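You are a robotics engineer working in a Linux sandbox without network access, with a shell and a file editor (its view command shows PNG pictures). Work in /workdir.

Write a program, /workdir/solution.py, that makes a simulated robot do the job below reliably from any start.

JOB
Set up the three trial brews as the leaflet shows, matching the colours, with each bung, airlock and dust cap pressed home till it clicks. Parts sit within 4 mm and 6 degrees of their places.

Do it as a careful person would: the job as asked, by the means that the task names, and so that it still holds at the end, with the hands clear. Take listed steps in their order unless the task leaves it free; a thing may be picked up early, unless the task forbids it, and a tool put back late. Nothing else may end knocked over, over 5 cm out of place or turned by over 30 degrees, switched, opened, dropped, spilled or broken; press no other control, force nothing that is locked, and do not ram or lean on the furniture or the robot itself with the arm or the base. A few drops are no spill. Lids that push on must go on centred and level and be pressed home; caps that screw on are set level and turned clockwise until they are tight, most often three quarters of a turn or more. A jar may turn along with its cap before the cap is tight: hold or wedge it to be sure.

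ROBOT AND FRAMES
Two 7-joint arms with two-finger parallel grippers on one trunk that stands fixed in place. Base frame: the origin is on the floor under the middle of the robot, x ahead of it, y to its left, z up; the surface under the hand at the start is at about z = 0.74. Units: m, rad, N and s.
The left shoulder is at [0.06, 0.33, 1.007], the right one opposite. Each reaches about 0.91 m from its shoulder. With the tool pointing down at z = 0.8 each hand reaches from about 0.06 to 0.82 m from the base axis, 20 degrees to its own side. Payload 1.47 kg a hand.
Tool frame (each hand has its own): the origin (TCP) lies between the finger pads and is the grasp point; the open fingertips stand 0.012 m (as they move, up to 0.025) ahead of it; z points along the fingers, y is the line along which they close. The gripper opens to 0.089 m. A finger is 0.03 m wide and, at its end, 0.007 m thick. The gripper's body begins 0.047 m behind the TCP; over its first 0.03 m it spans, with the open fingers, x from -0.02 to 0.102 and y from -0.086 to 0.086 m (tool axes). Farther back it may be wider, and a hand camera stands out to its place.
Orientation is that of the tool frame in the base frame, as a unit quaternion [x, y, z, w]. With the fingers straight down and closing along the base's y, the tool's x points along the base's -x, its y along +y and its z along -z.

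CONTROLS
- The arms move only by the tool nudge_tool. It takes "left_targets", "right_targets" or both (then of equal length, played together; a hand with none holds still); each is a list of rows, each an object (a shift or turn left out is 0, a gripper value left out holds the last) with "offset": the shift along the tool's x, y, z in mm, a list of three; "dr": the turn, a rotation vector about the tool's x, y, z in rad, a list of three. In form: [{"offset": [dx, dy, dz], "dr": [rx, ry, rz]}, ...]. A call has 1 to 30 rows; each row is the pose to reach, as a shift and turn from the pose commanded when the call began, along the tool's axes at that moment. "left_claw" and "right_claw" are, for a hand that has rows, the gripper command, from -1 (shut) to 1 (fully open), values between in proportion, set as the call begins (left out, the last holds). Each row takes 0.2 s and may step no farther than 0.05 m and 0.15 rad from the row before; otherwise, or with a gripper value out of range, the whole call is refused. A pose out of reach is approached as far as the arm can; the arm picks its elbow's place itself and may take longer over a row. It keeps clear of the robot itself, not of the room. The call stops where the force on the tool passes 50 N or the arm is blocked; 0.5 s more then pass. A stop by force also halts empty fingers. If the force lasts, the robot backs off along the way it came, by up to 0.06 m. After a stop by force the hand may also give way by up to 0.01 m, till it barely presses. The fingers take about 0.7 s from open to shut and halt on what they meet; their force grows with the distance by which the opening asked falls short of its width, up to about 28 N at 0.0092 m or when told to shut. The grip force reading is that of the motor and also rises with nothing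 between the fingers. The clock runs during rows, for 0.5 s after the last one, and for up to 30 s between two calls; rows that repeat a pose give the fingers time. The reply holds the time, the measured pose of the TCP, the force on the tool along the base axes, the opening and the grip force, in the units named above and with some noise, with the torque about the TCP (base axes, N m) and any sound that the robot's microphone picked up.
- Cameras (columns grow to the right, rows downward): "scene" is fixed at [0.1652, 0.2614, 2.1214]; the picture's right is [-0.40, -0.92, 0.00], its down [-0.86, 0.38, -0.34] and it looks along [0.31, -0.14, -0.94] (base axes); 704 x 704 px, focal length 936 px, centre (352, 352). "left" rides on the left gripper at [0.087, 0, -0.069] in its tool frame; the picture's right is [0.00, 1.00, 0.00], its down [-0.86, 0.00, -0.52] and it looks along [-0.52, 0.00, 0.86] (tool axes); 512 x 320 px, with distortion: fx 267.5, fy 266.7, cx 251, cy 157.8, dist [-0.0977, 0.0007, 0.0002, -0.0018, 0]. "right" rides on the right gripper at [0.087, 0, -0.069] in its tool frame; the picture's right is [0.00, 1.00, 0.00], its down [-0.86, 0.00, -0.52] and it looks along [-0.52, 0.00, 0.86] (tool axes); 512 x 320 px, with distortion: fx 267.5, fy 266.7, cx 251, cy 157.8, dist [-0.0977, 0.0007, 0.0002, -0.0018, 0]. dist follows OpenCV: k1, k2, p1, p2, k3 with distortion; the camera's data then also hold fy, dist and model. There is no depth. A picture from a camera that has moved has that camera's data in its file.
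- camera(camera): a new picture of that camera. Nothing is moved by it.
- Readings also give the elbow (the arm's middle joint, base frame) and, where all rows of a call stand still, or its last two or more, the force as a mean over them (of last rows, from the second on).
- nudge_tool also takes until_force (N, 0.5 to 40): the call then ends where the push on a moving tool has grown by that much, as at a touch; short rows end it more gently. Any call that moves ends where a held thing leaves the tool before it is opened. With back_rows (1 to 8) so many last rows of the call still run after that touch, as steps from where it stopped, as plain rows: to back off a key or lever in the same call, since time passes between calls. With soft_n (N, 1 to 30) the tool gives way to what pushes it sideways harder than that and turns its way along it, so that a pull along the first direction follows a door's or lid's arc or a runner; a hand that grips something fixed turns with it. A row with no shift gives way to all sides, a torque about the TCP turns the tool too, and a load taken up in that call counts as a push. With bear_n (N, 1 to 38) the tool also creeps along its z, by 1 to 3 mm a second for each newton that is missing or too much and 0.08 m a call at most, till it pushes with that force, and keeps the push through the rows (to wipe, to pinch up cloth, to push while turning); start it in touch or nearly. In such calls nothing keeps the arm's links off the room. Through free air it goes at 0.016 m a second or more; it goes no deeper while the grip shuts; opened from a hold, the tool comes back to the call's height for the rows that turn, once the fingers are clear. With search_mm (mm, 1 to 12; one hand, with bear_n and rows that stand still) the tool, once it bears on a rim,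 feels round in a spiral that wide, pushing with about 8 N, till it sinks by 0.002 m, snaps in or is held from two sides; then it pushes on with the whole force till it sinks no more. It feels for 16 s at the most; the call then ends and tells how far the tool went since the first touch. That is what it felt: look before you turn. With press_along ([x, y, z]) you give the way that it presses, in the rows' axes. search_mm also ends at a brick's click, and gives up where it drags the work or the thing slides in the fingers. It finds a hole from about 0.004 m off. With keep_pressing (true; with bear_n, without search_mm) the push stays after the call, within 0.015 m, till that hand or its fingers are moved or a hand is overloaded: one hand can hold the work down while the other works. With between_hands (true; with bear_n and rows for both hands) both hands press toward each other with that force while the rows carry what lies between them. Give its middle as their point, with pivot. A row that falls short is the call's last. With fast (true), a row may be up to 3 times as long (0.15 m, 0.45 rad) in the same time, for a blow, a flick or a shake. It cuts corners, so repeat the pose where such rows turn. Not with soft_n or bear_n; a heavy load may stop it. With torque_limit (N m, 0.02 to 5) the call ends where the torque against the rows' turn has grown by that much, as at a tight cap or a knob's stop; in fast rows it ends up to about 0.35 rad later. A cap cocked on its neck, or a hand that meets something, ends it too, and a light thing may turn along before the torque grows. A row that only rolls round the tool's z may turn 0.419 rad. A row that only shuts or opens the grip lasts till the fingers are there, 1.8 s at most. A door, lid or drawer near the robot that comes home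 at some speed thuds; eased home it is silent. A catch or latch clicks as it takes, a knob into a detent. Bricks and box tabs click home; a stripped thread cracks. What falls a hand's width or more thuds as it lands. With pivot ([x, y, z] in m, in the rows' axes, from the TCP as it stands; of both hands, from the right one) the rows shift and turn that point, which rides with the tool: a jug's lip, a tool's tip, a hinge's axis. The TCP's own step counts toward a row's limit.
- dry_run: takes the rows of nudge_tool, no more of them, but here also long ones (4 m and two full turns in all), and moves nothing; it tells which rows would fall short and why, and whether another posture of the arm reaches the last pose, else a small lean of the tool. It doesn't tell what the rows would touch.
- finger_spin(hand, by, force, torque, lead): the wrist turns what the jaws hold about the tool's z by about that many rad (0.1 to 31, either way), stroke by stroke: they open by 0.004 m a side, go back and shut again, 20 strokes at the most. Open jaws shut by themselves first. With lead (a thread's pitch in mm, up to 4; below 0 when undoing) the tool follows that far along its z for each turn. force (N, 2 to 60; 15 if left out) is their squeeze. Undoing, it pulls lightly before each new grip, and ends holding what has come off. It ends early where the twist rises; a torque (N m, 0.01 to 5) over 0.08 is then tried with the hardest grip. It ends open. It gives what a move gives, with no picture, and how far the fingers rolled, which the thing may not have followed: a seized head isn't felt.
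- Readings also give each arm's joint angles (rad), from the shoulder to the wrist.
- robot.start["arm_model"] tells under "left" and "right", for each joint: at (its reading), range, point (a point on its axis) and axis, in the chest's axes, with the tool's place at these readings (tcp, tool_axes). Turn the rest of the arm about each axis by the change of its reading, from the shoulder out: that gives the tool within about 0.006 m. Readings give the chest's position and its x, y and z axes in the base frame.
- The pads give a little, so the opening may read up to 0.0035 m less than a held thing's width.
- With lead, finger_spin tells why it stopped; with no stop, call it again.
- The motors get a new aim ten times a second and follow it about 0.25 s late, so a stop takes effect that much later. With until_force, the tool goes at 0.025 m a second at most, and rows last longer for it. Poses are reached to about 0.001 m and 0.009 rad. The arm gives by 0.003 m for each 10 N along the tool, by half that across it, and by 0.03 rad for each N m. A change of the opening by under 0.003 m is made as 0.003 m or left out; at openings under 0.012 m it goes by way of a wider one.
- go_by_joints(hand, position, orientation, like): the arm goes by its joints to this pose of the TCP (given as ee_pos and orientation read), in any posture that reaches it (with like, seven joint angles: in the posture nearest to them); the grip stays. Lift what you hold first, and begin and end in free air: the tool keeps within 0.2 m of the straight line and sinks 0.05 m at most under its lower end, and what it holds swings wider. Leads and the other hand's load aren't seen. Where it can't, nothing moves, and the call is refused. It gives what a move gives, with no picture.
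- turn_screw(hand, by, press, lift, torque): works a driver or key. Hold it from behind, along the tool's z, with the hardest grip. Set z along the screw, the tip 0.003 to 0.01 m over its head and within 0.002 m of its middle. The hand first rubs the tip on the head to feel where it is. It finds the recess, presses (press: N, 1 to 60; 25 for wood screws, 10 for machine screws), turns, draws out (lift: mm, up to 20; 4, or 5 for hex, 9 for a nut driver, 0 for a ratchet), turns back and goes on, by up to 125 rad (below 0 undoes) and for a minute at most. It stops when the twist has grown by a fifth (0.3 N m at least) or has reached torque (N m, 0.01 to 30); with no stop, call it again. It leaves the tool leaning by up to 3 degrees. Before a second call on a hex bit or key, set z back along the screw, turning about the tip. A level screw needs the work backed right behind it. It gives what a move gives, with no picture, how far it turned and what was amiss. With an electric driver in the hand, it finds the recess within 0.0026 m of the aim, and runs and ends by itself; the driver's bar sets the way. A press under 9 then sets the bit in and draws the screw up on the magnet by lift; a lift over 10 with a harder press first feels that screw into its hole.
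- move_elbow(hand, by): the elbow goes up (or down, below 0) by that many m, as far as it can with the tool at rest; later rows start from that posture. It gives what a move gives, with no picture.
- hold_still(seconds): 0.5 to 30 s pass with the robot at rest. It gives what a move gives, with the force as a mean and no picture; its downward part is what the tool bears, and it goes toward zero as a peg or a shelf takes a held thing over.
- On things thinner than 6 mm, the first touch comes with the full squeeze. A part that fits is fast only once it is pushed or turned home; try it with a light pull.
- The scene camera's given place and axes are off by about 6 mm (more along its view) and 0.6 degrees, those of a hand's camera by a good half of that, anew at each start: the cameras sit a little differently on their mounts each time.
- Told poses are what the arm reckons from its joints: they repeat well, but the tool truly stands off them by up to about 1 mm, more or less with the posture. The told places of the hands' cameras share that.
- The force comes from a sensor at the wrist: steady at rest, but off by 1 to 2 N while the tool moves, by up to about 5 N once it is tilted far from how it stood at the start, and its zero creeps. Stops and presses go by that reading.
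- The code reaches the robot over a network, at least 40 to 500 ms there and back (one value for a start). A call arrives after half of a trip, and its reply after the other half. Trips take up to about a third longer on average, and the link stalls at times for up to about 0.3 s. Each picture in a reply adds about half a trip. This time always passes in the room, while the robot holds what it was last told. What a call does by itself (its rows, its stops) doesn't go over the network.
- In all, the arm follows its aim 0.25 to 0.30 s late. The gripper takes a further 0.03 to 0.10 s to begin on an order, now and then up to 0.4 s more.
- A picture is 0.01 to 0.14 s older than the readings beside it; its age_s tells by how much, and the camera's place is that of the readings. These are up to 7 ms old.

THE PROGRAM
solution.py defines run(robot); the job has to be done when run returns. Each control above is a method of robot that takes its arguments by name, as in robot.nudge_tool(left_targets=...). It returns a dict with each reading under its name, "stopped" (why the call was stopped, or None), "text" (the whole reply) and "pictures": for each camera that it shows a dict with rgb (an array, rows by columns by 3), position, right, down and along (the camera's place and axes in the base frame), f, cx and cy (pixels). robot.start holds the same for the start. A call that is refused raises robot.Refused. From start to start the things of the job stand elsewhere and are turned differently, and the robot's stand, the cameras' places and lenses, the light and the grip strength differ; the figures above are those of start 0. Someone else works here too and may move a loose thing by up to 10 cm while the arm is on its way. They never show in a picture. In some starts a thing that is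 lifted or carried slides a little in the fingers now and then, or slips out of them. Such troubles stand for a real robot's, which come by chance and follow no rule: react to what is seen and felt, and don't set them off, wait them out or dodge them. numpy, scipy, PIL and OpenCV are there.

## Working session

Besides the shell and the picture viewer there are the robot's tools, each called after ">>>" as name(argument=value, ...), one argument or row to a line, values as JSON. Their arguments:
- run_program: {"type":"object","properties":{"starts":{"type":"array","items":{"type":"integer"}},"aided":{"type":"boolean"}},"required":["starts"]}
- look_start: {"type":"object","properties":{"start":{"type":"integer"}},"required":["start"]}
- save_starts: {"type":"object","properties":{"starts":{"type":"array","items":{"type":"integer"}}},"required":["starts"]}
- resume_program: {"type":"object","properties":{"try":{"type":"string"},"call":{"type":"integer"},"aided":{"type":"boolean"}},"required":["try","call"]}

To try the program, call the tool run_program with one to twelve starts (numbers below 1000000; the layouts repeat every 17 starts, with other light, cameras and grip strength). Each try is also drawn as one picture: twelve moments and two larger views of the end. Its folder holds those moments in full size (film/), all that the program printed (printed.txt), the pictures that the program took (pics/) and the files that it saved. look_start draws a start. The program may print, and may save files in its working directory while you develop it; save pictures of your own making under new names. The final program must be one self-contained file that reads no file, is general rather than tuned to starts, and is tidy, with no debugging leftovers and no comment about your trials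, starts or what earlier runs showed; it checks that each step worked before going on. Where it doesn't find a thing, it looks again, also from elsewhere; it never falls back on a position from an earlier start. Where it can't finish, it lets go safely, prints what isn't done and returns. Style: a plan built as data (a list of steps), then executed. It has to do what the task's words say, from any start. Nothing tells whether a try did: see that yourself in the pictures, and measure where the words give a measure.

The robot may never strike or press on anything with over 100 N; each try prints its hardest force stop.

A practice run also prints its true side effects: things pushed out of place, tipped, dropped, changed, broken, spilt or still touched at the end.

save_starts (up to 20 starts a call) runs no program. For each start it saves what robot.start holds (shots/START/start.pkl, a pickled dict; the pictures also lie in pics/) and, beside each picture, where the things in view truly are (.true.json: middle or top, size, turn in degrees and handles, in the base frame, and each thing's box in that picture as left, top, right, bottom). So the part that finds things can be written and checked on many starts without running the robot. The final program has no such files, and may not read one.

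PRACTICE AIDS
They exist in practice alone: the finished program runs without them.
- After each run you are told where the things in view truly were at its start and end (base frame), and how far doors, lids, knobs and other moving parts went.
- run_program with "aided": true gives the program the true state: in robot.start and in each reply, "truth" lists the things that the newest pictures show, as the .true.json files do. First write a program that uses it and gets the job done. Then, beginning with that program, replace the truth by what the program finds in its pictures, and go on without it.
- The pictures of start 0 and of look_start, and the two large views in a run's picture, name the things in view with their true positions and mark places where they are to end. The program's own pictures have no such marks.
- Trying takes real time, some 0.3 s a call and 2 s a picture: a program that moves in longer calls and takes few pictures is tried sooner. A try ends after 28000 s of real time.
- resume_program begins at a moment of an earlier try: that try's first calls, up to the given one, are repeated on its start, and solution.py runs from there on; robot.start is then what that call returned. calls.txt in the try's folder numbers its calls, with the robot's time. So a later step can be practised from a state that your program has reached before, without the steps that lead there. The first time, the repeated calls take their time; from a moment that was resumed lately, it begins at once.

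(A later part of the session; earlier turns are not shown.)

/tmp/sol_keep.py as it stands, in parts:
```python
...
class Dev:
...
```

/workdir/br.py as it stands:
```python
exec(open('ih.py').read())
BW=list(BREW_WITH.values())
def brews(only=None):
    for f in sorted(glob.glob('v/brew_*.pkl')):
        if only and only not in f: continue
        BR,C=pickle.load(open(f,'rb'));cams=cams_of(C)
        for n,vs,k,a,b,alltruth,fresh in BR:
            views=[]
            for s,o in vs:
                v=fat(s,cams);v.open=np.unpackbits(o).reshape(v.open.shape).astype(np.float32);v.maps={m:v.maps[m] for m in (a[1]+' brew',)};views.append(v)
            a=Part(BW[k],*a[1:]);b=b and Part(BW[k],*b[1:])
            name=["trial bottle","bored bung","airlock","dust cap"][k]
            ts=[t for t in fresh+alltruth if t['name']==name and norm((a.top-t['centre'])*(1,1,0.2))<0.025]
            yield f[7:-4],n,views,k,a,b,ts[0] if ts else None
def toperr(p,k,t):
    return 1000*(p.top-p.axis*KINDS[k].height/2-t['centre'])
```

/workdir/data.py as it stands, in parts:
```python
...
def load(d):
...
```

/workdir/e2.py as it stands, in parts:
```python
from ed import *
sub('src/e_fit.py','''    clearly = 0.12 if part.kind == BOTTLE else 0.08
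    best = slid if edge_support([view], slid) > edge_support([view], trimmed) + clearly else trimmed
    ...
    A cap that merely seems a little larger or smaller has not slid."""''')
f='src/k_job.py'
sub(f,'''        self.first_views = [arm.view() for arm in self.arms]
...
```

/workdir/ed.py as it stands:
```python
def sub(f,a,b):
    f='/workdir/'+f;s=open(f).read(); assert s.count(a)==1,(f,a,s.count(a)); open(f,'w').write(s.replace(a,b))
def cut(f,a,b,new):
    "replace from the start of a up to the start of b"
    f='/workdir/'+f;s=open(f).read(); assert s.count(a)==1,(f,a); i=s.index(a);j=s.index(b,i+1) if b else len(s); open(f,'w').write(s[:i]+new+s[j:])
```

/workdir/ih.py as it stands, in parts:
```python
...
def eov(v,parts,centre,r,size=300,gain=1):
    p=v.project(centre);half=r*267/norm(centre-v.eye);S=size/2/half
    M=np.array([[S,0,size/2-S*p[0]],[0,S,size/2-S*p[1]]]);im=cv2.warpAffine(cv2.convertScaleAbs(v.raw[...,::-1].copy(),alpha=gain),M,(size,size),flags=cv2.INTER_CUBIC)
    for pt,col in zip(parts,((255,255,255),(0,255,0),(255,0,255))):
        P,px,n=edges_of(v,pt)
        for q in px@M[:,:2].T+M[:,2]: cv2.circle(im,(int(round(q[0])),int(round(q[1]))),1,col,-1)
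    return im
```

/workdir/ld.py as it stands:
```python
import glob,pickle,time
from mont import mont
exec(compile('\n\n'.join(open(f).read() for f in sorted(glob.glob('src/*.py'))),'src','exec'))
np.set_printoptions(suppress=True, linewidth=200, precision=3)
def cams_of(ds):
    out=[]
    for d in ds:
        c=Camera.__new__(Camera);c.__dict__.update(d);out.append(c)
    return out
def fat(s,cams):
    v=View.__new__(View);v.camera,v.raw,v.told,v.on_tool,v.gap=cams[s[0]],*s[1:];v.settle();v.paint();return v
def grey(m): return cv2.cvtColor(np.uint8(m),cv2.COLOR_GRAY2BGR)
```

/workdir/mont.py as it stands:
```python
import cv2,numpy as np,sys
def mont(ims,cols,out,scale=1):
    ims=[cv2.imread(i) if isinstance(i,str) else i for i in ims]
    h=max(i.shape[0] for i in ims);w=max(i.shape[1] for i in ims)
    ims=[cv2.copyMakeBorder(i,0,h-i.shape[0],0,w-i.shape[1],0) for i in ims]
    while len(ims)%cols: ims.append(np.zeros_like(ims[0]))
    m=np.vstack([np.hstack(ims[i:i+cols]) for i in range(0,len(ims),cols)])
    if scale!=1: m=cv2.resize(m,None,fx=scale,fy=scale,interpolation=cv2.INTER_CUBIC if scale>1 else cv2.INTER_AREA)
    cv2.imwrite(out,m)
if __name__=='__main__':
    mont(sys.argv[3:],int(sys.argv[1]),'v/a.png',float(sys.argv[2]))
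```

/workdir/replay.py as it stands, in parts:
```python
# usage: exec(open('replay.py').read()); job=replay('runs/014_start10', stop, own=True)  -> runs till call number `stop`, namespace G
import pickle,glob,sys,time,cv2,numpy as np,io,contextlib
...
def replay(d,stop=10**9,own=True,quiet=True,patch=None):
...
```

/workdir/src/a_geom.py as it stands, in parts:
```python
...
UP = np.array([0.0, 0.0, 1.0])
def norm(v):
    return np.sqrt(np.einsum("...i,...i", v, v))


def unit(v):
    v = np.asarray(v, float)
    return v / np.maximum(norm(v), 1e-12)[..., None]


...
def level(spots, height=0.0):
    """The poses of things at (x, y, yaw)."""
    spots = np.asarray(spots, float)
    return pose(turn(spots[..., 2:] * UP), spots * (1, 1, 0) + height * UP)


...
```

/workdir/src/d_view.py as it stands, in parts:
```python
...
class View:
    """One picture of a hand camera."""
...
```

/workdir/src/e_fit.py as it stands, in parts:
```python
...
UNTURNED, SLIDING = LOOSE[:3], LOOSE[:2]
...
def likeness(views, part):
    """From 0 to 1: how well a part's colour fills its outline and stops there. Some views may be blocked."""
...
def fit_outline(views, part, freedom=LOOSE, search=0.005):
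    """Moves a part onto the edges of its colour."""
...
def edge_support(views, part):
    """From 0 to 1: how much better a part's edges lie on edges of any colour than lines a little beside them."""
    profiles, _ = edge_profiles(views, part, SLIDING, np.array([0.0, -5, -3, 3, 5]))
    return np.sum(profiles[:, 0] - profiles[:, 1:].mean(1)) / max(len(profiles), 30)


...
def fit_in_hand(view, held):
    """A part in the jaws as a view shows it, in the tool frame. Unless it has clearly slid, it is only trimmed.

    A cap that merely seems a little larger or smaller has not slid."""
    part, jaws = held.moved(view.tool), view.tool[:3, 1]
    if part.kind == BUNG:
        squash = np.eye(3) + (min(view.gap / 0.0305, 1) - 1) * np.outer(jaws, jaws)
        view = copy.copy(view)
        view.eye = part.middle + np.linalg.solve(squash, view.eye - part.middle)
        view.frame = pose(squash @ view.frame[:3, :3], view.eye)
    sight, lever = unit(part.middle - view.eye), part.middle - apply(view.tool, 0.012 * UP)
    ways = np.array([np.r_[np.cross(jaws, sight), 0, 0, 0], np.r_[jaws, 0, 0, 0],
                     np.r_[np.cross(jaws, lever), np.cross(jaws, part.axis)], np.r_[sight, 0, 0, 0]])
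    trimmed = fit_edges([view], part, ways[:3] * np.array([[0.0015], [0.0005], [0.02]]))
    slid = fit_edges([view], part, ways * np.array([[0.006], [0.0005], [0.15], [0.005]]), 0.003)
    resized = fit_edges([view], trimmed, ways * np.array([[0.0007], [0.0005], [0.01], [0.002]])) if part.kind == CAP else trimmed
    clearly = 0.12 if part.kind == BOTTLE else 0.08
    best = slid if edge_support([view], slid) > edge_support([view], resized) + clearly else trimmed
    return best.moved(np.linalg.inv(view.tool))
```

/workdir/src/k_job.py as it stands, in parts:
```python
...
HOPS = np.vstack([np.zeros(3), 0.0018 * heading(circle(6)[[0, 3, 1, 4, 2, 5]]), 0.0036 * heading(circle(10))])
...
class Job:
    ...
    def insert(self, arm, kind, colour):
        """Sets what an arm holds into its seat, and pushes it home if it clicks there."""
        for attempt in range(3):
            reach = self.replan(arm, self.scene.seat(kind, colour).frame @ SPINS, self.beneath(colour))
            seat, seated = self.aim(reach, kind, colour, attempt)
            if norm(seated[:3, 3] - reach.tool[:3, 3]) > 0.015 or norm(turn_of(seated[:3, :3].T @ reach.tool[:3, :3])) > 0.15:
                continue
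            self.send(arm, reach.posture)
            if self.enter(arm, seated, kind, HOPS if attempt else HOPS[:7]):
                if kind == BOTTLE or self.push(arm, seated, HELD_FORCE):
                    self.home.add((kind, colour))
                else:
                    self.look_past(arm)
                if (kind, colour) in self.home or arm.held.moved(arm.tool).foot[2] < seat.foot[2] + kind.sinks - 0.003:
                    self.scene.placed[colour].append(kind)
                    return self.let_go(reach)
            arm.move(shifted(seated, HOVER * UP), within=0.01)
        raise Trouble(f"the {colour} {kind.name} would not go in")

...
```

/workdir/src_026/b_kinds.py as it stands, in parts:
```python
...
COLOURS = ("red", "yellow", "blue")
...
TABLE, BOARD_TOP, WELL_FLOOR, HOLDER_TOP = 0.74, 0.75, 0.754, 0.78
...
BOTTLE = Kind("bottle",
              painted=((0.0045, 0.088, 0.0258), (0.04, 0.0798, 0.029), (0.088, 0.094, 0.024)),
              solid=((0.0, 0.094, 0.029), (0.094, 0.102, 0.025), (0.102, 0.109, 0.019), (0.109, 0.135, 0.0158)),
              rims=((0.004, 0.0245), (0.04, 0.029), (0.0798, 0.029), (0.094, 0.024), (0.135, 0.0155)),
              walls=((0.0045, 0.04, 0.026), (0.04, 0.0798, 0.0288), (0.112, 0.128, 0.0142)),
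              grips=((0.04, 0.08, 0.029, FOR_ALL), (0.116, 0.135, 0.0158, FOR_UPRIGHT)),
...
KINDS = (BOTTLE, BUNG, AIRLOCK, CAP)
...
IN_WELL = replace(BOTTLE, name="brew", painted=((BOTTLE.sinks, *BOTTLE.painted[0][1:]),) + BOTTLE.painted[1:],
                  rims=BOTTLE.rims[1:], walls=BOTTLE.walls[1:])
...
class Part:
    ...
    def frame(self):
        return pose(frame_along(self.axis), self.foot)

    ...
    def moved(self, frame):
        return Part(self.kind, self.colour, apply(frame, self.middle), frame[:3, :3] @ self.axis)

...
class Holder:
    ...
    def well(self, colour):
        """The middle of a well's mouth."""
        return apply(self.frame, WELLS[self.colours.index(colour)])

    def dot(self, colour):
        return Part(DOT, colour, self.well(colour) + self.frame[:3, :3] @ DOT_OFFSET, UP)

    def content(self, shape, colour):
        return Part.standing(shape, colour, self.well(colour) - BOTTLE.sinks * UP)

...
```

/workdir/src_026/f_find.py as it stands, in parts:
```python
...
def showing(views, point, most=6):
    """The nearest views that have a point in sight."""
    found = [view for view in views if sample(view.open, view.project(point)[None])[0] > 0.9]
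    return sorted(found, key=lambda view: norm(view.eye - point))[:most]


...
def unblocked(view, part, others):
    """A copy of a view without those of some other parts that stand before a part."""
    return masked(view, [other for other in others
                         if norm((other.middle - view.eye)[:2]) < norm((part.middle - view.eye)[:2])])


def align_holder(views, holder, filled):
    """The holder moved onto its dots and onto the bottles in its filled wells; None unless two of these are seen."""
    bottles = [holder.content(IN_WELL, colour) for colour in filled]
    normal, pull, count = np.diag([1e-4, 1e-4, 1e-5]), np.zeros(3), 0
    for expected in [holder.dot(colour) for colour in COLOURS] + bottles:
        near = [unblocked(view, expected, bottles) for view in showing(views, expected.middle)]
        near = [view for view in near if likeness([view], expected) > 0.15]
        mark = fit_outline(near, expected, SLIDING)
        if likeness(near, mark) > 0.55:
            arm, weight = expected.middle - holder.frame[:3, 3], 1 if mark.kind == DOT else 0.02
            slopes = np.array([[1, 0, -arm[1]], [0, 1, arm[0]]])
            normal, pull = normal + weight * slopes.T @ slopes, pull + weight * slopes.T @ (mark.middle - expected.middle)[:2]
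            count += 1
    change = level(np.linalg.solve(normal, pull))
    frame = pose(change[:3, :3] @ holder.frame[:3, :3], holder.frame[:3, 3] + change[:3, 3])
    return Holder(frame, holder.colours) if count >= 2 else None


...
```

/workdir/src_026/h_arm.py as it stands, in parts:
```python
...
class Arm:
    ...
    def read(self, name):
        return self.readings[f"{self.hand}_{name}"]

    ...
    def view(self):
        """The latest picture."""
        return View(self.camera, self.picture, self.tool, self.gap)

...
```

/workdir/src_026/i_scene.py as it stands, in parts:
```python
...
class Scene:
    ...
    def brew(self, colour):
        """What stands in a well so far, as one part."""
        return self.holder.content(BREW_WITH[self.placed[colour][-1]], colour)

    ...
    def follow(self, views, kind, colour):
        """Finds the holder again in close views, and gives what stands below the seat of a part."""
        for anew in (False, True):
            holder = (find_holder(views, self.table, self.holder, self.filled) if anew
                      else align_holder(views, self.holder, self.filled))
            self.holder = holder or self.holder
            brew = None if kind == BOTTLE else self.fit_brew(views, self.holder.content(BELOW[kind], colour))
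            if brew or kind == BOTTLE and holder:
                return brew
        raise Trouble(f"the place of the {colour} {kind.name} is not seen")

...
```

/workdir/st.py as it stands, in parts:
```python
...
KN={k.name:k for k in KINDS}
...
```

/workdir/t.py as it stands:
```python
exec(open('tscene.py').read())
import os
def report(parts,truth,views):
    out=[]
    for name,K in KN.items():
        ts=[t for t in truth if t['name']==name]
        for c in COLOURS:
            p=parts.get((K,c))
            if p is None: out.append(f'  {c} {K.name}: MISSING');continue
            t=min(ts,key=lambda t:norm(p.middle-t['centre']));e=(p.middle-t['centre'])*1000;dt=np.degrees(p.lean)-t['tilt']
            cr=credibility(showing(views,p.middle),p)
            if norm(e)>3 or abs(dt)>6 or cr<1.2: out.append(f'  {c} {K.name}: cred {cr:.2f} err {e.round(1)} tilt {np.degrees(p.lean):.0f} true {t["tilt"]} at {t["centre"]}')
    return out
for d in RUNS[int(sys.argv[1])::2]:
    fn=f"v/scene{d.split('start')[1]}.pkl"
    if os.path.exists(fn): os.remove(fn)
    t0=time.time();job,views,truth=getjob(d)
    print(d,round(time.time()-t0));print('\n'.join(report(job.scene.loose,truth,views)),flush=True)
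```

```bash
cd /workdir && cat > e3.py <<'EOF'
from ed import *
sub('src/e_fit.py','''    clearly = 0.12 if part.kind == BOTTLE else 0.08
''','''    clearly = 0.08 if part.kind != BOTTLE else 0.12 if view.gap > BOTTLE.radius * 1.5 else 0.22
''')
sub('src/e_fit.py','''A cap that merely seems a little larger or smaller has not slid."""''','''A cap that merely seems a little larger or smaller has not slid; highlights mislead on a bottle held by its neck."""''')
sub('src/k_job.py','''HOPS if attempt else HOPS[:7]):''','''(HOPS if attempt else HOPS[:7]) * (2 if kind == BOTTLE else 1)):''')
EOF
python3 e3.py; awk '$1>=36 && $1<=130' runs/027_start45/log.txt | grep -v "= solve" | cut -c1-220 | head -20; echo; awk '$1>=540 && $1<=590' runs/027_start45/log.txt | grep -v "= solve" | cut -c1-220; echo;  awk '$1>=370 && $1<=450' runs/027_start50/log.txt | grep -v "= solve" | cut -c1-220
cat > q11.py <<'EOF'
exec(open('br.py').read())
ims=[]
INH,C=pickle.load(open(f'v/dump_027_start45.pkl','rb'));cams=cams_of(C)
for n,s,a,b,truth in INH[:1]:
    v=fat(s,cams);a,b=(Part(KN[p[0]],*p[1:]) for p in (a,b))
    A,B=a.moved(v.tool),b.moved(v.tool)
    print(n,a.colour,a.middle*1000,a.axis,b.middle*1000,b.axis,edge_support([v],A),edge_support([v],B),likeness([v],A),likeness([v],B))
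    ims+=[eov(v,[],A.middle,0.065,400,1.3),eov(v,[A,B],A.middle,0.065,400,1.3)]
for r in ('027_start45','027_start50'):
  last=0
  for d,n,views,k,a,b,t in brews(r):
    if b is None and n!=last:
        last=n;print(d,n,k,len(views),likeness(views,a),edge_support(views,a),toperr(a,k,t))
        for v in views[:2]: ims+=[eov(v,[a],a.middle+0.02*UP,0.09,400,1.3)]
mont(ims,4,'v/a.png',1.0)
EOF
python3 q11.py
```

```text
  42    60 = survey missing [('airlock', 'red')] cam [[-3.2, -0.2, -2.4, -2.7, -3.7, -3.6], [-0.3, 0.9, 3.6, -0.3, -0.3, 3.6]]
  42    60 shift yellow airlock
  52   104  = prepare yellow airlock at [0.615, -0.495, 0.769] lean 90.1 az 95 | ERR [-0.7, 2.9, 4.2] tilt 90 cred 0.93 DETOUR 1.1 r fam(0.0, 90, -1) c1.9(h1.1) lean0 az-85 op24
  63   118  TROUBLE in look_past : the yellow airlock is not seen in the fingers
  63   118 recover 
  63   118  set_aside 
  63   118   = replan r fam() c0.1(h0.0) lean0 az150 op24
  67   126 survey 
 101   169 = survey missing [('bottle', 'red'), ('bottle', 'blue')] cam [[-3.2, -0.2, -2.4, -2.7, -3.7, -3.6], [-0.3, 0.9, 3.6, -0.3, -0.3, 3.6]]
 101   169 place yellow bottle
 110   208  = prepare yellow bottle at [0.646, 0.022, 0.798] lean 60.6 az -84 | ERR [0.1, -0.9, 0.7] tilt 61 cred 1.48  -0.3 l fam(0.04, 60, 1) c0.5(h0.3) lean1 az96 op74
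 122   224  = look_past yellow bottle at [0.646, 0.021, 0.873] lean 60.6 az -84 | ERR [-0.5, -1.4, 2.1] tilt 61 in hand [8.4, 0.9, 5.2] [ 0.864 -0.    -0.503] gap 0.0581
 122   224  = take gap 0.0581 in hand [8.4, 0.9, 5.2] [ 0.864 -0.    -0.503]
 122   224  = replan l fam() c0.2(h0.0) lean60 az-30 op75
 126   230  = look_past yellow bottle at [0.441, -0.071, 0.896] lean 0.5 az -21 | ERR [-2.6, -0.1, 0.9] tilt 1 in hand [8.3, 1.0, 5.1] [ 0.866 -0.    -0.5  ] gap 0.0581
 129   232  = look_past yellow bottle at [0.442, -0.071, 0.931] lean 0.6 az -22 | ERR [-2.3, -0.9, 0.8] tilt 1 in hand [8.3, 1.0, 5.1] [ 0.866  0.    -0.5  ] gap 0.0581

 549   860  = look_past red airlock at [0.554, -0.306, 0.84] lean 90.4 az -153 | ERR [-0.5, 1.9, 1.2] tilt 90 in hand [8.9, 0.1, 15.0] [-1.    -0.     0.004] gap 0.0299
 549   860  = take gap 0.0299 in hand [8.9, 0.1, 15.0] [-1.    -0.     0.004]
 549   860  = replan r fam() c0.5(h0.0) lean90 az90 op47
 553   866  = look_past red airlock at [0.622, -0.098, 0.926] lean 0.2 az -141 | ERR [-1.8, 3.9, 3.6] tilt 0 in hand [8.8, 0.1, 14.9] [-1.    -0.     0.003] gap 0.0299
 557   870  = look_past red airlock at [0.742, -0.059, 0.925] lean 0.2 az -119 | ERR [-2.2, 5.2, 4.2] tilt 0 in hand [8.9, 0.1, 15.0] [-1.    -0.     0.003] gap 0.0296
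 557   870  = fit_brew NOT SEEN
 557   870  = fit_brew NOT SEEN
 561   878  = look_past red airlock at [0.443, 0.042, 0.982] lean 69.8 az -90 | ERR [-1.7, 0.2, 1.2] tilt 69 in hand [8.7, -0.1, 14.9] [-1.    -0.    -0.002] gap 0.0296
 565   882  = look_past red airlock at [0.667, -0.082, 0.953] lean 90.0 az -120 | ERR [-1.5, 1.3, 0.8] tilt 90 in hand [8.7, -0.1, 14.9] [-1.    -0.    -0.002] gap 0.0296
 569   888  = look_past red airlock at [0.574, -0.235, 0.89] lean 160.0 az -90 | ERR [-1.4, 4.3, 1.2] tilt 159 in hand [8.7, -0.1, 14.9] [-1.    -0.    -0.001] gap 0.0296
 569   888  = fit_brew red bottle at [0.68, -0.056, 0.823] lean 0.3 az -73 | ERR [-1.5, 1.8, 1.9] tilt 0 cred 1.15
 574   900  = probe 17.3 off [0.2, 1.4] F [0.2, 0.2, 1.8]
 578   904  !  snap
 579   904  = push off [0.2, 2.2, 1.8] F [2.3, 1.3, 2.9] clicked True
 581   907 place red dust cap

 375   608  = look_past blue airlock at [0.45, -0.232, 0.831] lean 90.4 az -90 | ERR [0.8, 1.6, 0.9] tilt 90 in hand [5.5, 0.0, 19.4] [-0.967  0.    -0.256] gap 0.0301
 375   608  = take gap 0.0301 in hand [5.5, 0.0, 19.4] [-0.967  0.    -0.256]
 375   608  = replan r fam() c0.4(h0.0) lean75 az-30 op47
 379   615  = look_past blue airlock at [0.66, 0.132, 0.925] lean 0.2 az 44 | ERR [-0.2, 1.4, -0.2] tilt 0 in hand [5.5, 0.0, 19.3] [-0.967  0.    -0.255] gap 0.0301
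 386   628  = look_past blue airlock at [0.481, 0.062, 0.925] lean 0.2 az -90 | ERR [0.8, 1.2, -0.4] tilt 0 in hand [5.5, 0.0, 19.3] [-0.967  0.    -0.255] gap 0.0301
 386   628  = fit_brew NOT SEEN
 386   628  = fit_brew NOT SEEN
 391   637  = look_past blue airlock at [0.524, 0.076, 0.958] lean 55.4 az -60 | ERR [0.1, 1.8, 0.4] tilt 55 in hand [5.5, 0.1, 19.3] [-0.967  0.    -0.255] gap 0.0301
 395   643  = look_past blue airlock at [0.639, -0.077, 0.993] lean 100.4 az -120 | ERR [0.6, 1.3, 0.8] tilt 100 in hand [5.5, 0.0, 19.3] [-0.967  0.    -0.254] gap 0.0301
 398   648  = look_past blue airlock at [0.447, -0.13, 1.02] lean 55.3 az -0 | ERR [0.3, 1.5, 0.5] tilt 55 in hand [5.6, 0.0, 19.4] [-0.967  0.    -0.255] gap 0.0301
 398   648  = fit_brew blue bottle at [0.616, 0.085, 0.821] lean 10.5 az -18 | ERR [-13.3, 5.2, 0.3] tilt 0 cred 0.88
 398   648  = replan r fam() c0.6(h0.0) lean75 az105 op47
 401   653  = look_past blue airlock at [0.58, -0.01, 0.96] lean 55.4 az 0 | ERR [-0.3, 1.1, 0.5] tilt 55 in hand [5.6, 0.0, 19.4] [-0.967  0.    -0.253] gap 0.0301
 405   658  = look_past blue airlock at [0.699, 0.011, 0.927] lean 125.1 az -90 | ERR [1.3, 1.0, 0.6] tilt 125 in hand [5.4, 0.0, 19.3] [-0.967  0.    -0.255] gap 0.0301
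 409   664  = look_past blue airlock at [0.515, 0.132, 0.964] lean 75.4 az -120 | ERR [0.7, 1.3, 1.0] tilt 75 in hand [5.5, 0.0, 19.3] [-0.967  0.    -0.254] gap 0.0301
 409   664  = fit_brew NOT SEEN
 409   664  = fit_brew blue bottle at [0.629, 0.081, 0.821] lean 0.1 az -116 | ERR [0.2, 1.0, 0.5] tilt 0 cred 1.44
 409   664  = replan r fam() c0.4(h0.0) lean75 az-30 op47
 415   677  = look_past blue airlock at [0.66, 0.134, 0.925] lean 0.0 az 168 | ERR [0.2, 1.6, -0.6] tilt 1 in hand [5.5, 0.0, 19.3] [-0.968  0.    -0.253] gap 0.0301
 422   690  = look_past blue airlock at [0.482, 0.063, 0.925] lean 0.2 az -117 | ERR [0.7, 0.7, -0.4] tilt 1 in hand [5.5, 0.0, 19.3] [-0.968  0.    -0.253] gap 0.0301
 426   699  = look_past blue airlock at [0.54, 0.146, 0.952] lean 100.5 az -150 | ERR [1.2, 1.1, 0.9] tilt 100 in hand [5.6, 0.0, 19.4] [-0.968  0.    -0.252] gap 0.0301
 426   699  = fit_brew blue bottle at [0.629, 0.081, 0.822] lean 0.1 az -75 | ERR [-0.1, 1.1, 0.9] tilt 0 cred 1.41
 431   708  = probe 2.3 off [0.4, 0.6] F [-1.0, -0.6, -0.2]
 436   714  = probe 1.2 off [-0.1, 0.1] F [0.0, -0.1, -0.6]
 441   721  = probe 19.6 off [0.9, -0.1] F [-0.1, 0.1, 0.7]
 447   727  !  snap
 448   728  = push off [-0.0, -0.0, -1.2] F [1.1, 0.5, 4.8] clicked True
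 450   731 place red airlock
63 yellow [-37.746  -0.      9.28 ] [-1.     0.     0.003] [-36.704   0.137  11.116] [-1.    -0.     0.007] -0.074001096 0.16166544 0.0 0.0
027_start45 557 1 2 0.4468589699046024 0.008916615 [ 1.786 -1.927  0.   ]Traceback (most recent call last):
  File "/workdir/q11.py", line 13, in <module>
    last=n;print(d,n,k,len(views),likeness(views,a),edge_support(views,a),toperr(a,k,t))
                                                                          ~~~~~~^^^^^^^
  File "<string>", line 16, in toperr
TypeError: 'NoneType' object is not subscriptable
```

View /workdir/v/a.png

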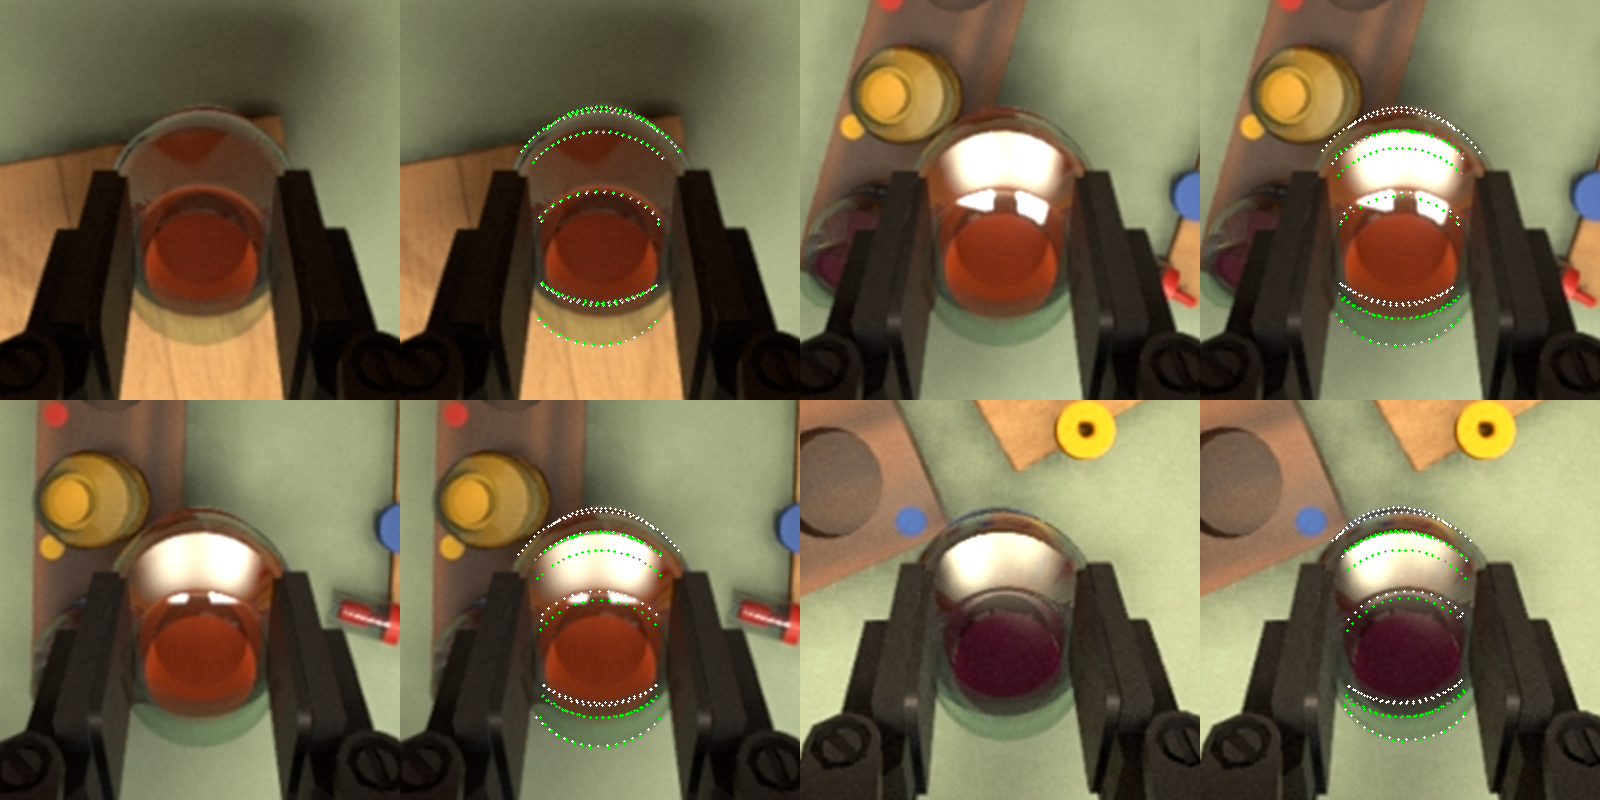

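```bash
cd /workdir && sed -i 's/,toperr(a,k,t))/,a.foot,t and toperr(a,k,t))/; s/if b is None and n!=last:/if (b is None or b.lean>0.1) and n!=last:/; s/views\[:2\]: ims+=\[eov(v,\[a\]/views[:3]: ims+=[eov(v,[a]+[b]*bool(b)/' q11.py && python3 q11.py
```

```text
63 yellow [-37.746  -0.      9.28 ] [-1.     0.     0.003] [-36.704   0.137  11.116] [-1.    -0.     0.007] -0.074001096 0.16166544 0.0 0.0
027_start45 557 1 2 0.4468589699046024 0.008916615 [ 0.683 -0.06   0.754] [ 1.786 -1.927  0.   ]
027_start50 386 1 2 0.48140897550663836 0.016620709 [0.603 0.088 0.754] None
027_start50 398 1 3 0.45290033573338306 -0.01220874 [0.603 0.088 0.754] None
027_start50 409 1 3 0.32858034517166657 0.011084046 [0.603 0.088 0.754] None
```

View /workdir/v/a.png

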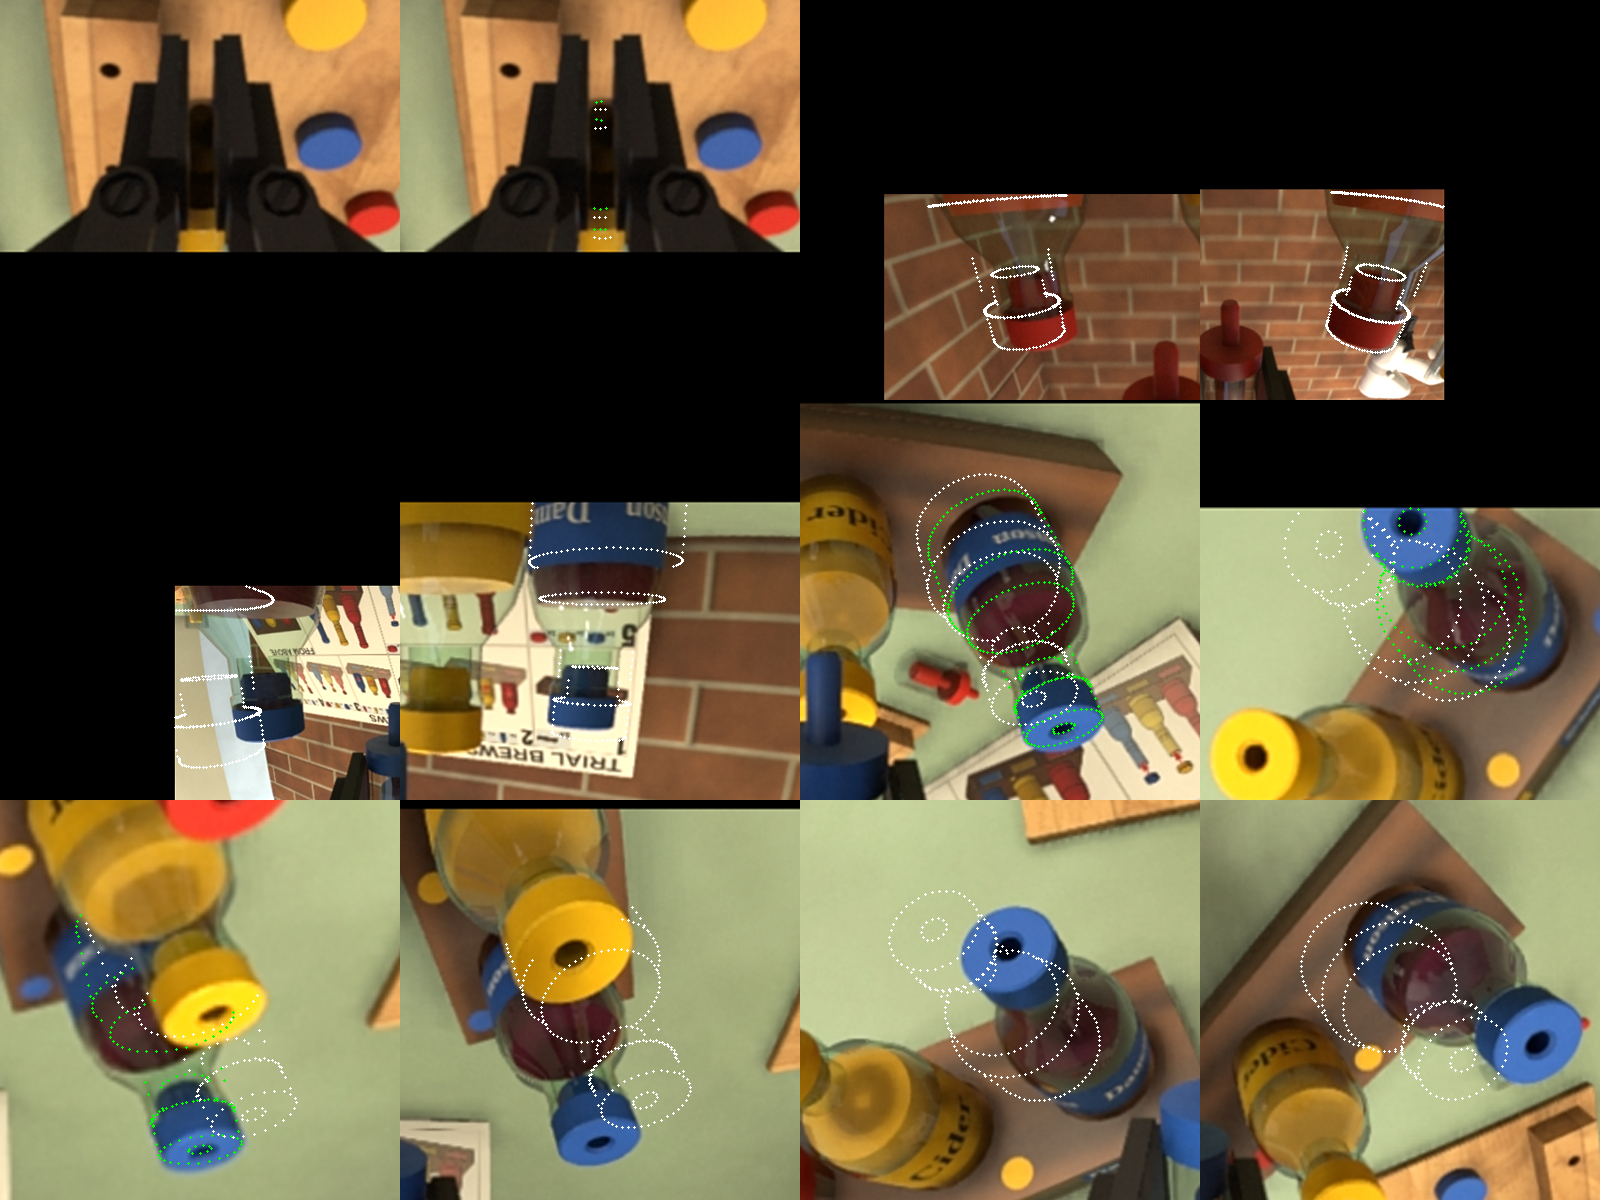

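```bash
cd /workdir && cat > q19.py <<'EOF'
exec(open('replay.py').read())
import sys
d=sys.argv[1];H=[];CAMS=[];IDX={}
def slim(v):
    key=(id(v.camera),v.frame_error.tobytes())
    if key not in IDX:
        IDX[key]=len(CAMS);CAMS.append(dict(v.camera.__dict__,error=v.frame_error))
    return (IDX[key],v.raw,v.told,v.on_tool,v.gap)
def patch():
    st=View.settle
    def settle(v): st(v);v.frame_error=v.camera.error.copy()
    View.settle=settle
    fo=Scene.follow
    def g(s,views,kind,colour):
        t=[t for t in Dev.truth.get('bottle holder',[])][-1:]
        H.append((Dev.n,[(slim(v),np.packbits(v.open>0)) for v in views],KINDS.index(kind),colour,s.holder.frame.copy(),s.holder.colours,{c:[KINDS.index(k) for k in p] for c,p in s.placed.items()},s.table,t,[t for ts in Dev.truth.values() for t in ts],list(Dev.fresh)))
        return fo(s,views,kind,colour)
    Scene.follow=g
job=replay(d,10**9,patch=patch)
pickle.dump((H,CAMS),open(f'v/hold_{d[5:]}.pkl','wb'));print(d,len(H))
EOF
rm v/brew_026_start{18,19,22,23,27,28,33}.pkl; (for s in 45 34 42; do OMP_NUM_THREADS=1 python3 q19.py runs/027_start$s; done > v/l1.txt 2>&1 &) ; for s in 50 48 37; do OMP_NUM_THREADS=1 python3 q19.py runs/027_start$s; done; sleep 20; cat v/l1.txt
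```

```text
runs/027_start50 18
runs/027_start48 15
runs/027_start37 18
runs/027_start45 16
runs/027_start34 15
runs/027_start42 15
```

```bash
cd /workdir && cat > ho.py <<'EOF'
exec(open('ld.py').read())
def holds_(only=''):
    for f in sorted(glob.glob('v/hold_*.pkl')):
        if only not in f: continue
        H,C=pickle.load(open(f,'rb'));cams=cams_of(C)
        for n,vs,k,colour,frame,colours,placed,table,t,alltruth,fresh in H:
            views=[]
            for s,o in vs:
                v=fat(s,cams);v.open=np.unpackbits(o).reshape(v.open.shape).astype(np.float32);views.append(v)
            sc=Scene.__new__(Scene);sc.holder=Holder(frame,colours);sc.placed={c:[KINDS[i] for i in p] for c,p in placed.items()};sc.table=table;sc.loose={}
            t=t[0];true=Holder(level((*t['centre'][:2],np.radians(t['turn'] if 'turn' in t else t['yaw'])),HOLDER_TOP),colours) if 0 else t
            yield f[7:-4],n,views,KINDS[k],colour,sc,true
EOF
cat > q20.py <<'EOF'
exec(open('ho.py').read())
first=1
for d,n,views,kind,colour,sc,t in holds_():
    if first: print(t);first=0
    h=sc.holder;bottles=[h.content(IN_WELL,c) for c in sc.filled];out=[]
    for expected in [h.dot(c) for c in COLOURS]+bottles:
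        near = [unblocked(view, expected, bottles) for view in showing(views, expected.middle)]
        near = [view for view in near if likeness([view], expected) > 0.15]
        mark = fit_outline(near, expected, SLIDING)
        if likeness(near, mark) > 0.55: out.append(f"{expected.kind.name[0]}{len(near)}:{np.round(1000*(mark.middle-expected.middle)[:2]).astype(int).tolist()}e{max(unit(v.eye-mark.middle)[2] for v in near):.1f}")
    a=align_holder(views,h,sc.filled)
    mv=a and max(norm(a.well(c)-h.well(c)) for c in COLOURS)*1000
    if not a or mv>2.5: print(d,n,kind.name,'moved',a and round(mv),'err',np.round(1000*(h.frame[:2,3]-t['centre'][:2])),a and np.round(1000*(a.frame[:2,3]-t['centre'][:2])),*out)
EOF
python3 q20.py
```

```text
{'name': 'bottle holder', 'centre': [0.663, -0.006, 0.76], 'size': [0.28, 0.1, 0.04], 'yaw': 9.0, 'tilt': 0, 'foot_top_z': [0.74, 0.78]}
027_start34 280 bung moved None err [ 0. -1.] None
027_start34 376 bung moved None err [-0. -0.] None b1:[0, 1]e0.4
027_start34 476 airlock moved None err [ 1. -1.] None
027_start34 517 airlock moved None err [ 1. -1.] None d1:[-1, 1]e1.0
027_start34 650 dust cap moved 9 err [-1. -1.] [-1. -6.] d2:[0, 0]e1.0 b2:[0, -3]e1.0
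027_start34 677 dust cap moved 9 err [-1. -6.] [ 1. -1.] d1:[1, 4]e0.7 d1:[2, 1]e0.6 b3:[0, 6]e0.9 b2:[1, 5]e0.8
027_start37 442 bung moved None err [-2.  1.] None
027_start37 577 airlock moved None err [-1.  0.] None
027_start42 225 bottle moved 3 err [-0.  1.] [-2. -0.] d2:[0, -2]e1.0 d2:[-1, -1]e0.9 d2:[-2, -1]e0.8 b2:[-1, -1]e0.8
027_start42 330 bung moved None err [-0.  1.] None
027_start42 372 bung moved None err [-0.  1.] None b1:[-3, -4]e0.4
027_start42 415 airlock moved None err [-0.  1.] None
027_start42 483 airlock moved None err [-0.  1.] None
027_start42 524 airlock moved None err [-0.  1.] None b1:[-2, -2]e0.9
027_start45 469 airlock moved None err [-2.  3.] None
027_start45 510 airlock moved 6 err [-2.  3.] [ 1. -1.] d1:[4, -4]e0.6 b1:[2, -4]e0.7 b2:[3, -4]e0.8 b2:[2, -3]e0.8
027_start45 557 airlock moved None err [ 1. -1.] None
027_start45 569 airlock moved 5 err [ 1. -1.] [-2.  2.] d3:[-4, 3]e1.0 d2:[-4, 2]e0.9 d2:[-3, -1]e0.9 b3:[-3, 5]e1.0 b3:[-3, 3]e0.9 b2:[-4, 4]e0.7
027_start45 609 dust cap moved 3 err [-2.  2.] [-1.  1.] d2:[0, 0]e1.0 b2:[1, 1]e1.0 b1:[2, 0]e0.9
027_start45 648 dust cap moved 3 err [-1.  1.] [-2.  1.] d1:[1, -2]e0.9 d2:[0, 2]e0.9 d2:[0, 4]e0.9 b2:[0, -2]e1.0 b2:[1, 1]e1.0
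027_start45 691 dust cap moved 3 err [-2.  1.] [-2.  3.] d1:[0, 1]e0.9 d1:[-1, 1]e0.9
027_start45 728 dust cap moved 3 err [-2.  2.] [0. 2.] d3:[1, 0]e1.0 d1:[4, 0]e0.9 b3:[0, 1]e0.9 b3:[1, 0]e0.9 b3:[3, -2]e0.9
027_start48 433 airlock moved 7 err [1. 1.] [-4. -1.] b1:[-5, -3]e0.2 b1:[-2, -1]e0.2
027_start48 478 airlock moved 3 err [-4. -1.] [-3.  0.] b2:[3, 3]e0.8 b1:[1, 1]e0.7 b1:[-2, 0]e0.8
027_start48 523 airlock moved None err [-3.  0.] None b1:[3, 0]e0.2
027_start48 567 dust cap moved 5 err [-3.  0.] [ 1. -0.] d1:[5, -1]e1.0 d1:[5, -1]e0.9 d1:[4, 0]e1.0 b1:[-1, 2]e0.9 b2:[3, 0]e0.9
027_start50 233 bung moved None err [0. 0.] None
027_start50 291 bung moved None err [0. 0.] None
027_start50 386 airlock moved 26 err [0. 1.] [-16.  -7.] b1:[2, 0]e0.3 b1:[-42, 1]e0.2
027_start50 398 airlock moved None err [-16.  -7.] None b3:[11, 3]e0.9
027_start50 409 airlock moved None err [-16.  -7.] None b2:[9, 5]e0.8
027_start50 479 airlock moved None err [1. 1.] None
027_start50 616 dust cap moved 3 err [0. 0.] [ 2. -0.] d1:[0, 0]e1.0 b2:[-1, 2]e0.9 b2:[2, 1]e1.0
027_start50 701 dust cap moved 4 err [ 0. -0.] [0. 2.] d2:[0, 0]e0.8 b2:[1, 3]e0.9 b3:[0, 1]e0.8
```

```bash
cd /workdir && cat > e4.py <<'EOF'
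from ed import *
sub('src/f_find.py','np.diag([1e-4, 1e-4, 1e-5])','np.diag([0.01, 0.01, 0.0003])')
sub('src/f_find.py','''        near = [view for view in near if likeness([view], expected) > 0.15]
''','''        near = [view for view in near if unit(view.eye - expected.middle)[2] > 0.45 and likeness([view], expected) > 0.15]
''')
sub('src/f_find.py','None unless two of these are seen."""','None unless two of these are seen from above."""')
sub('src/i_scene.py','''            if brew or kind == BOTTLE and holder:
''','''            if holder and kind == BOTTLE or brew and (holder or anew or brew.lean < 0.06):
''')
EOF
python3 e4.py; python3 q20.py | cut -c1-110 | grep -v None; (python3 t.py 0 > v/l1.txt 2>&1 &); python3 t.py 1; sleep 10; cat v/l1.txt
```

```text
{'name': 'bottle holder', 'centre': [0.663, -0.006, 0.76], 'size': [0.28, 0.1, 0.04], 'yaw': 9.0, 'tilt': 0, '
027_start34 677 dust cap moved 9 err [-1. -6.] [ 1. -1.] d1:[1, 4]e0.7 d1:[2, 1]e0.6 b3:[0, 6]e0.9 b2:[1, 5]e0
027_start42 181 bottle moved 3 err [-0.  1.] [-1.  2.] d1:[1, 1]e0.4 d1:[0, 1]e0.5 d2:[-1, -2]e0.8 b1:[7, 4]e0
027_start42 225 bottle moved 3 err [-0.  1.] [-2. -0.] d2:[0, -2]e1.0 d2:[-1, -1]e0.9 d2:[-2, -1]e0.8 b2:[-1, 
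027_start45 510 airlock moved 6 err [-2.  3.] [ 1. -1.] d1:[4, -4]e0.6 b1:[2, -4]e0.7 b2:[3, -4]e0.8 b2:[2, -3
027_start45 569 airlock moved 5 err [ 1. -1.] [-2.  2.] d3:[-4, 3]e1.0 d2:[-4, 2]e0.9 d2:[-3, -1]e0.9 b3:[-3, 
027_start45 648 dust cap moved 3 err [-1.  1.] [-2.  1.] d1:[1, -2]e0.9 d2:[0, 2]e0.9 d2:[0, 4]e0.9 b2:[0, -2]
027_start45 728 dust cap moved 3 err [-2.  2.] [0. 2.] d3:[1, 0]e1.0 d1:[4, 0]e0.9 b3:[0, 1]e0.9 b3:[1, 0]e0.9
027_start48 567 dust cap moved 5 err [-3.  0.] [ 1. -0.] d1:[5, -1]e1.0 d1:[5, -1]e0.9 d1:[4, 0]e1.0 b1:[-1, 2
runs/006_start1 95
  yellow airlock: cred 1.17 err [-0.3  0.7  1.3] tilt 89 true 90 at [0.683, -0.229, 0.764]
runs/006_start3 77
  red bottle: cred 1.19 err [-0.2 -0.9  0.5] tilt 0 true 0 at [0.7, 0.326, 0.817]
  blue bottle: cred 1.11 err [-1.2 -1.2  0.5] tilt 0 true 0 at [0.625, 0.239, 0.817]
  red airlock: cred 1.16 err [-1.1 -1.5  1.7] tilt 91 true 90 at [0.899, -0.271, 0.754]
  blue airlock: cred 1.12 err [ 0.2 -2.5 -1.8] tilt 77 true 78 at [0.769, -0.498, 0.758]
runs/006_start6 78
  yellow airlock: cred 1.14 err [-0.3  0.5  0.3] tilt 48 true 50 at [0.751, -0.267, 0.775]
  blue airlock: cred 1.10 err [ 0.4 -0.4 -2. ] tilt 0 true 0 at [0.703, -0.341, 0.788]
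runs/006_start11 78
  yellow airlock: cred 1.13 err [1.4 0.3 0.8] tilt 89 true 90 at [0.616, -0.498, 0.765]
  blue airlock: cred 1.15 err [0.  0.2 0.7] tilt 91 true 90 at [0.71, -0.527, 0.755]
runs/006_start14 82
  red bottle: cred 1.17 err [-0.8 -0.1  0.5] tilt 0 true 0 at [0.749, 0.447, 0.817]
  red airlock: cred 1.19 err [-1.2  1.7  0.2] tilt 69 true 71 at [0.834, -0.139, 0.759]
  yellow airlock: cred 0.99 err [-1.   1.6  0. ] tilt 91 true 90 at [0.851, -0.217, 0.755]
runs/006_start0 94
  yellow airlock: cred 1.04 err [-1.1 -0.2  2.1] tilt 93 true 90 at [0.844, -0.195, 0.754]
  blue airlock: cred 1.15 err [-0.1  0.9  0.6] tilt 88 true 90 at [0.695, -0.258, 0.765]
runs/006_start2 84
  yellow airlock: cred 1.11 err [ 2.3 -1.7 -1.6] tilt 75 true 75 at [0.699, -0.455, 0.759]
  blue airlock: cred 1.15 err [ 1.7  0.3 -0.2] tilt 88 true 90 at [0.838, -0.285, 0.755]
runs/006_start4 83
  yellow bottle: cred 1.15 err [ 0.9 -1.   0.5] tilt 0 true 0 at [0.554, 0.303, 0.817]
runs/006_start8 89
  red bung: cred 1.36 err [ 4.4  0.6 -2.3] tilt 73 true 70 at [0.549, -0.313, 0.755]
  yellow bung: cred 1.20 err [3.1 0.9 0. ] tilt 180 true 180 at [0.517, -0.18, 0.754]
  blue bung: cred 1.17 err [3.7 1.9 2.7] tilt 70 true 90 at [0.542, -0.244, 0.755]
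  red airlock: cred 1.06 err [ 1.1  1.9 -2. ] tilt 0 true 1 at [0.775, -0.161, 0.788]
  yellow airlock: cred 0.85 err [3.6 1.2 1.1] tilt 93 true 90 at [0.836, -0.224, 0.754]
  blue airlock: cred 0.94 err [3.4 0.5 1.3] tilt 91 true 90 at [0.835, -0.308, 0.754]
  red dust cap: cred 1.40 err [ 3.6  1.  -2.2] tilt 12 true 0 at [0.617, -0.275, 0.756]
  yellow dust cap: cred 1.34 err [ 4.7 -0.6 -4.3] tilt 0 true 0 at [0.656, -0.358, 0.756]
  blue dust cap: cred 1.47 err [2.3 1.8 0.5] tilt 0 true 0 at [0.676, -0.187, 0.756]
```

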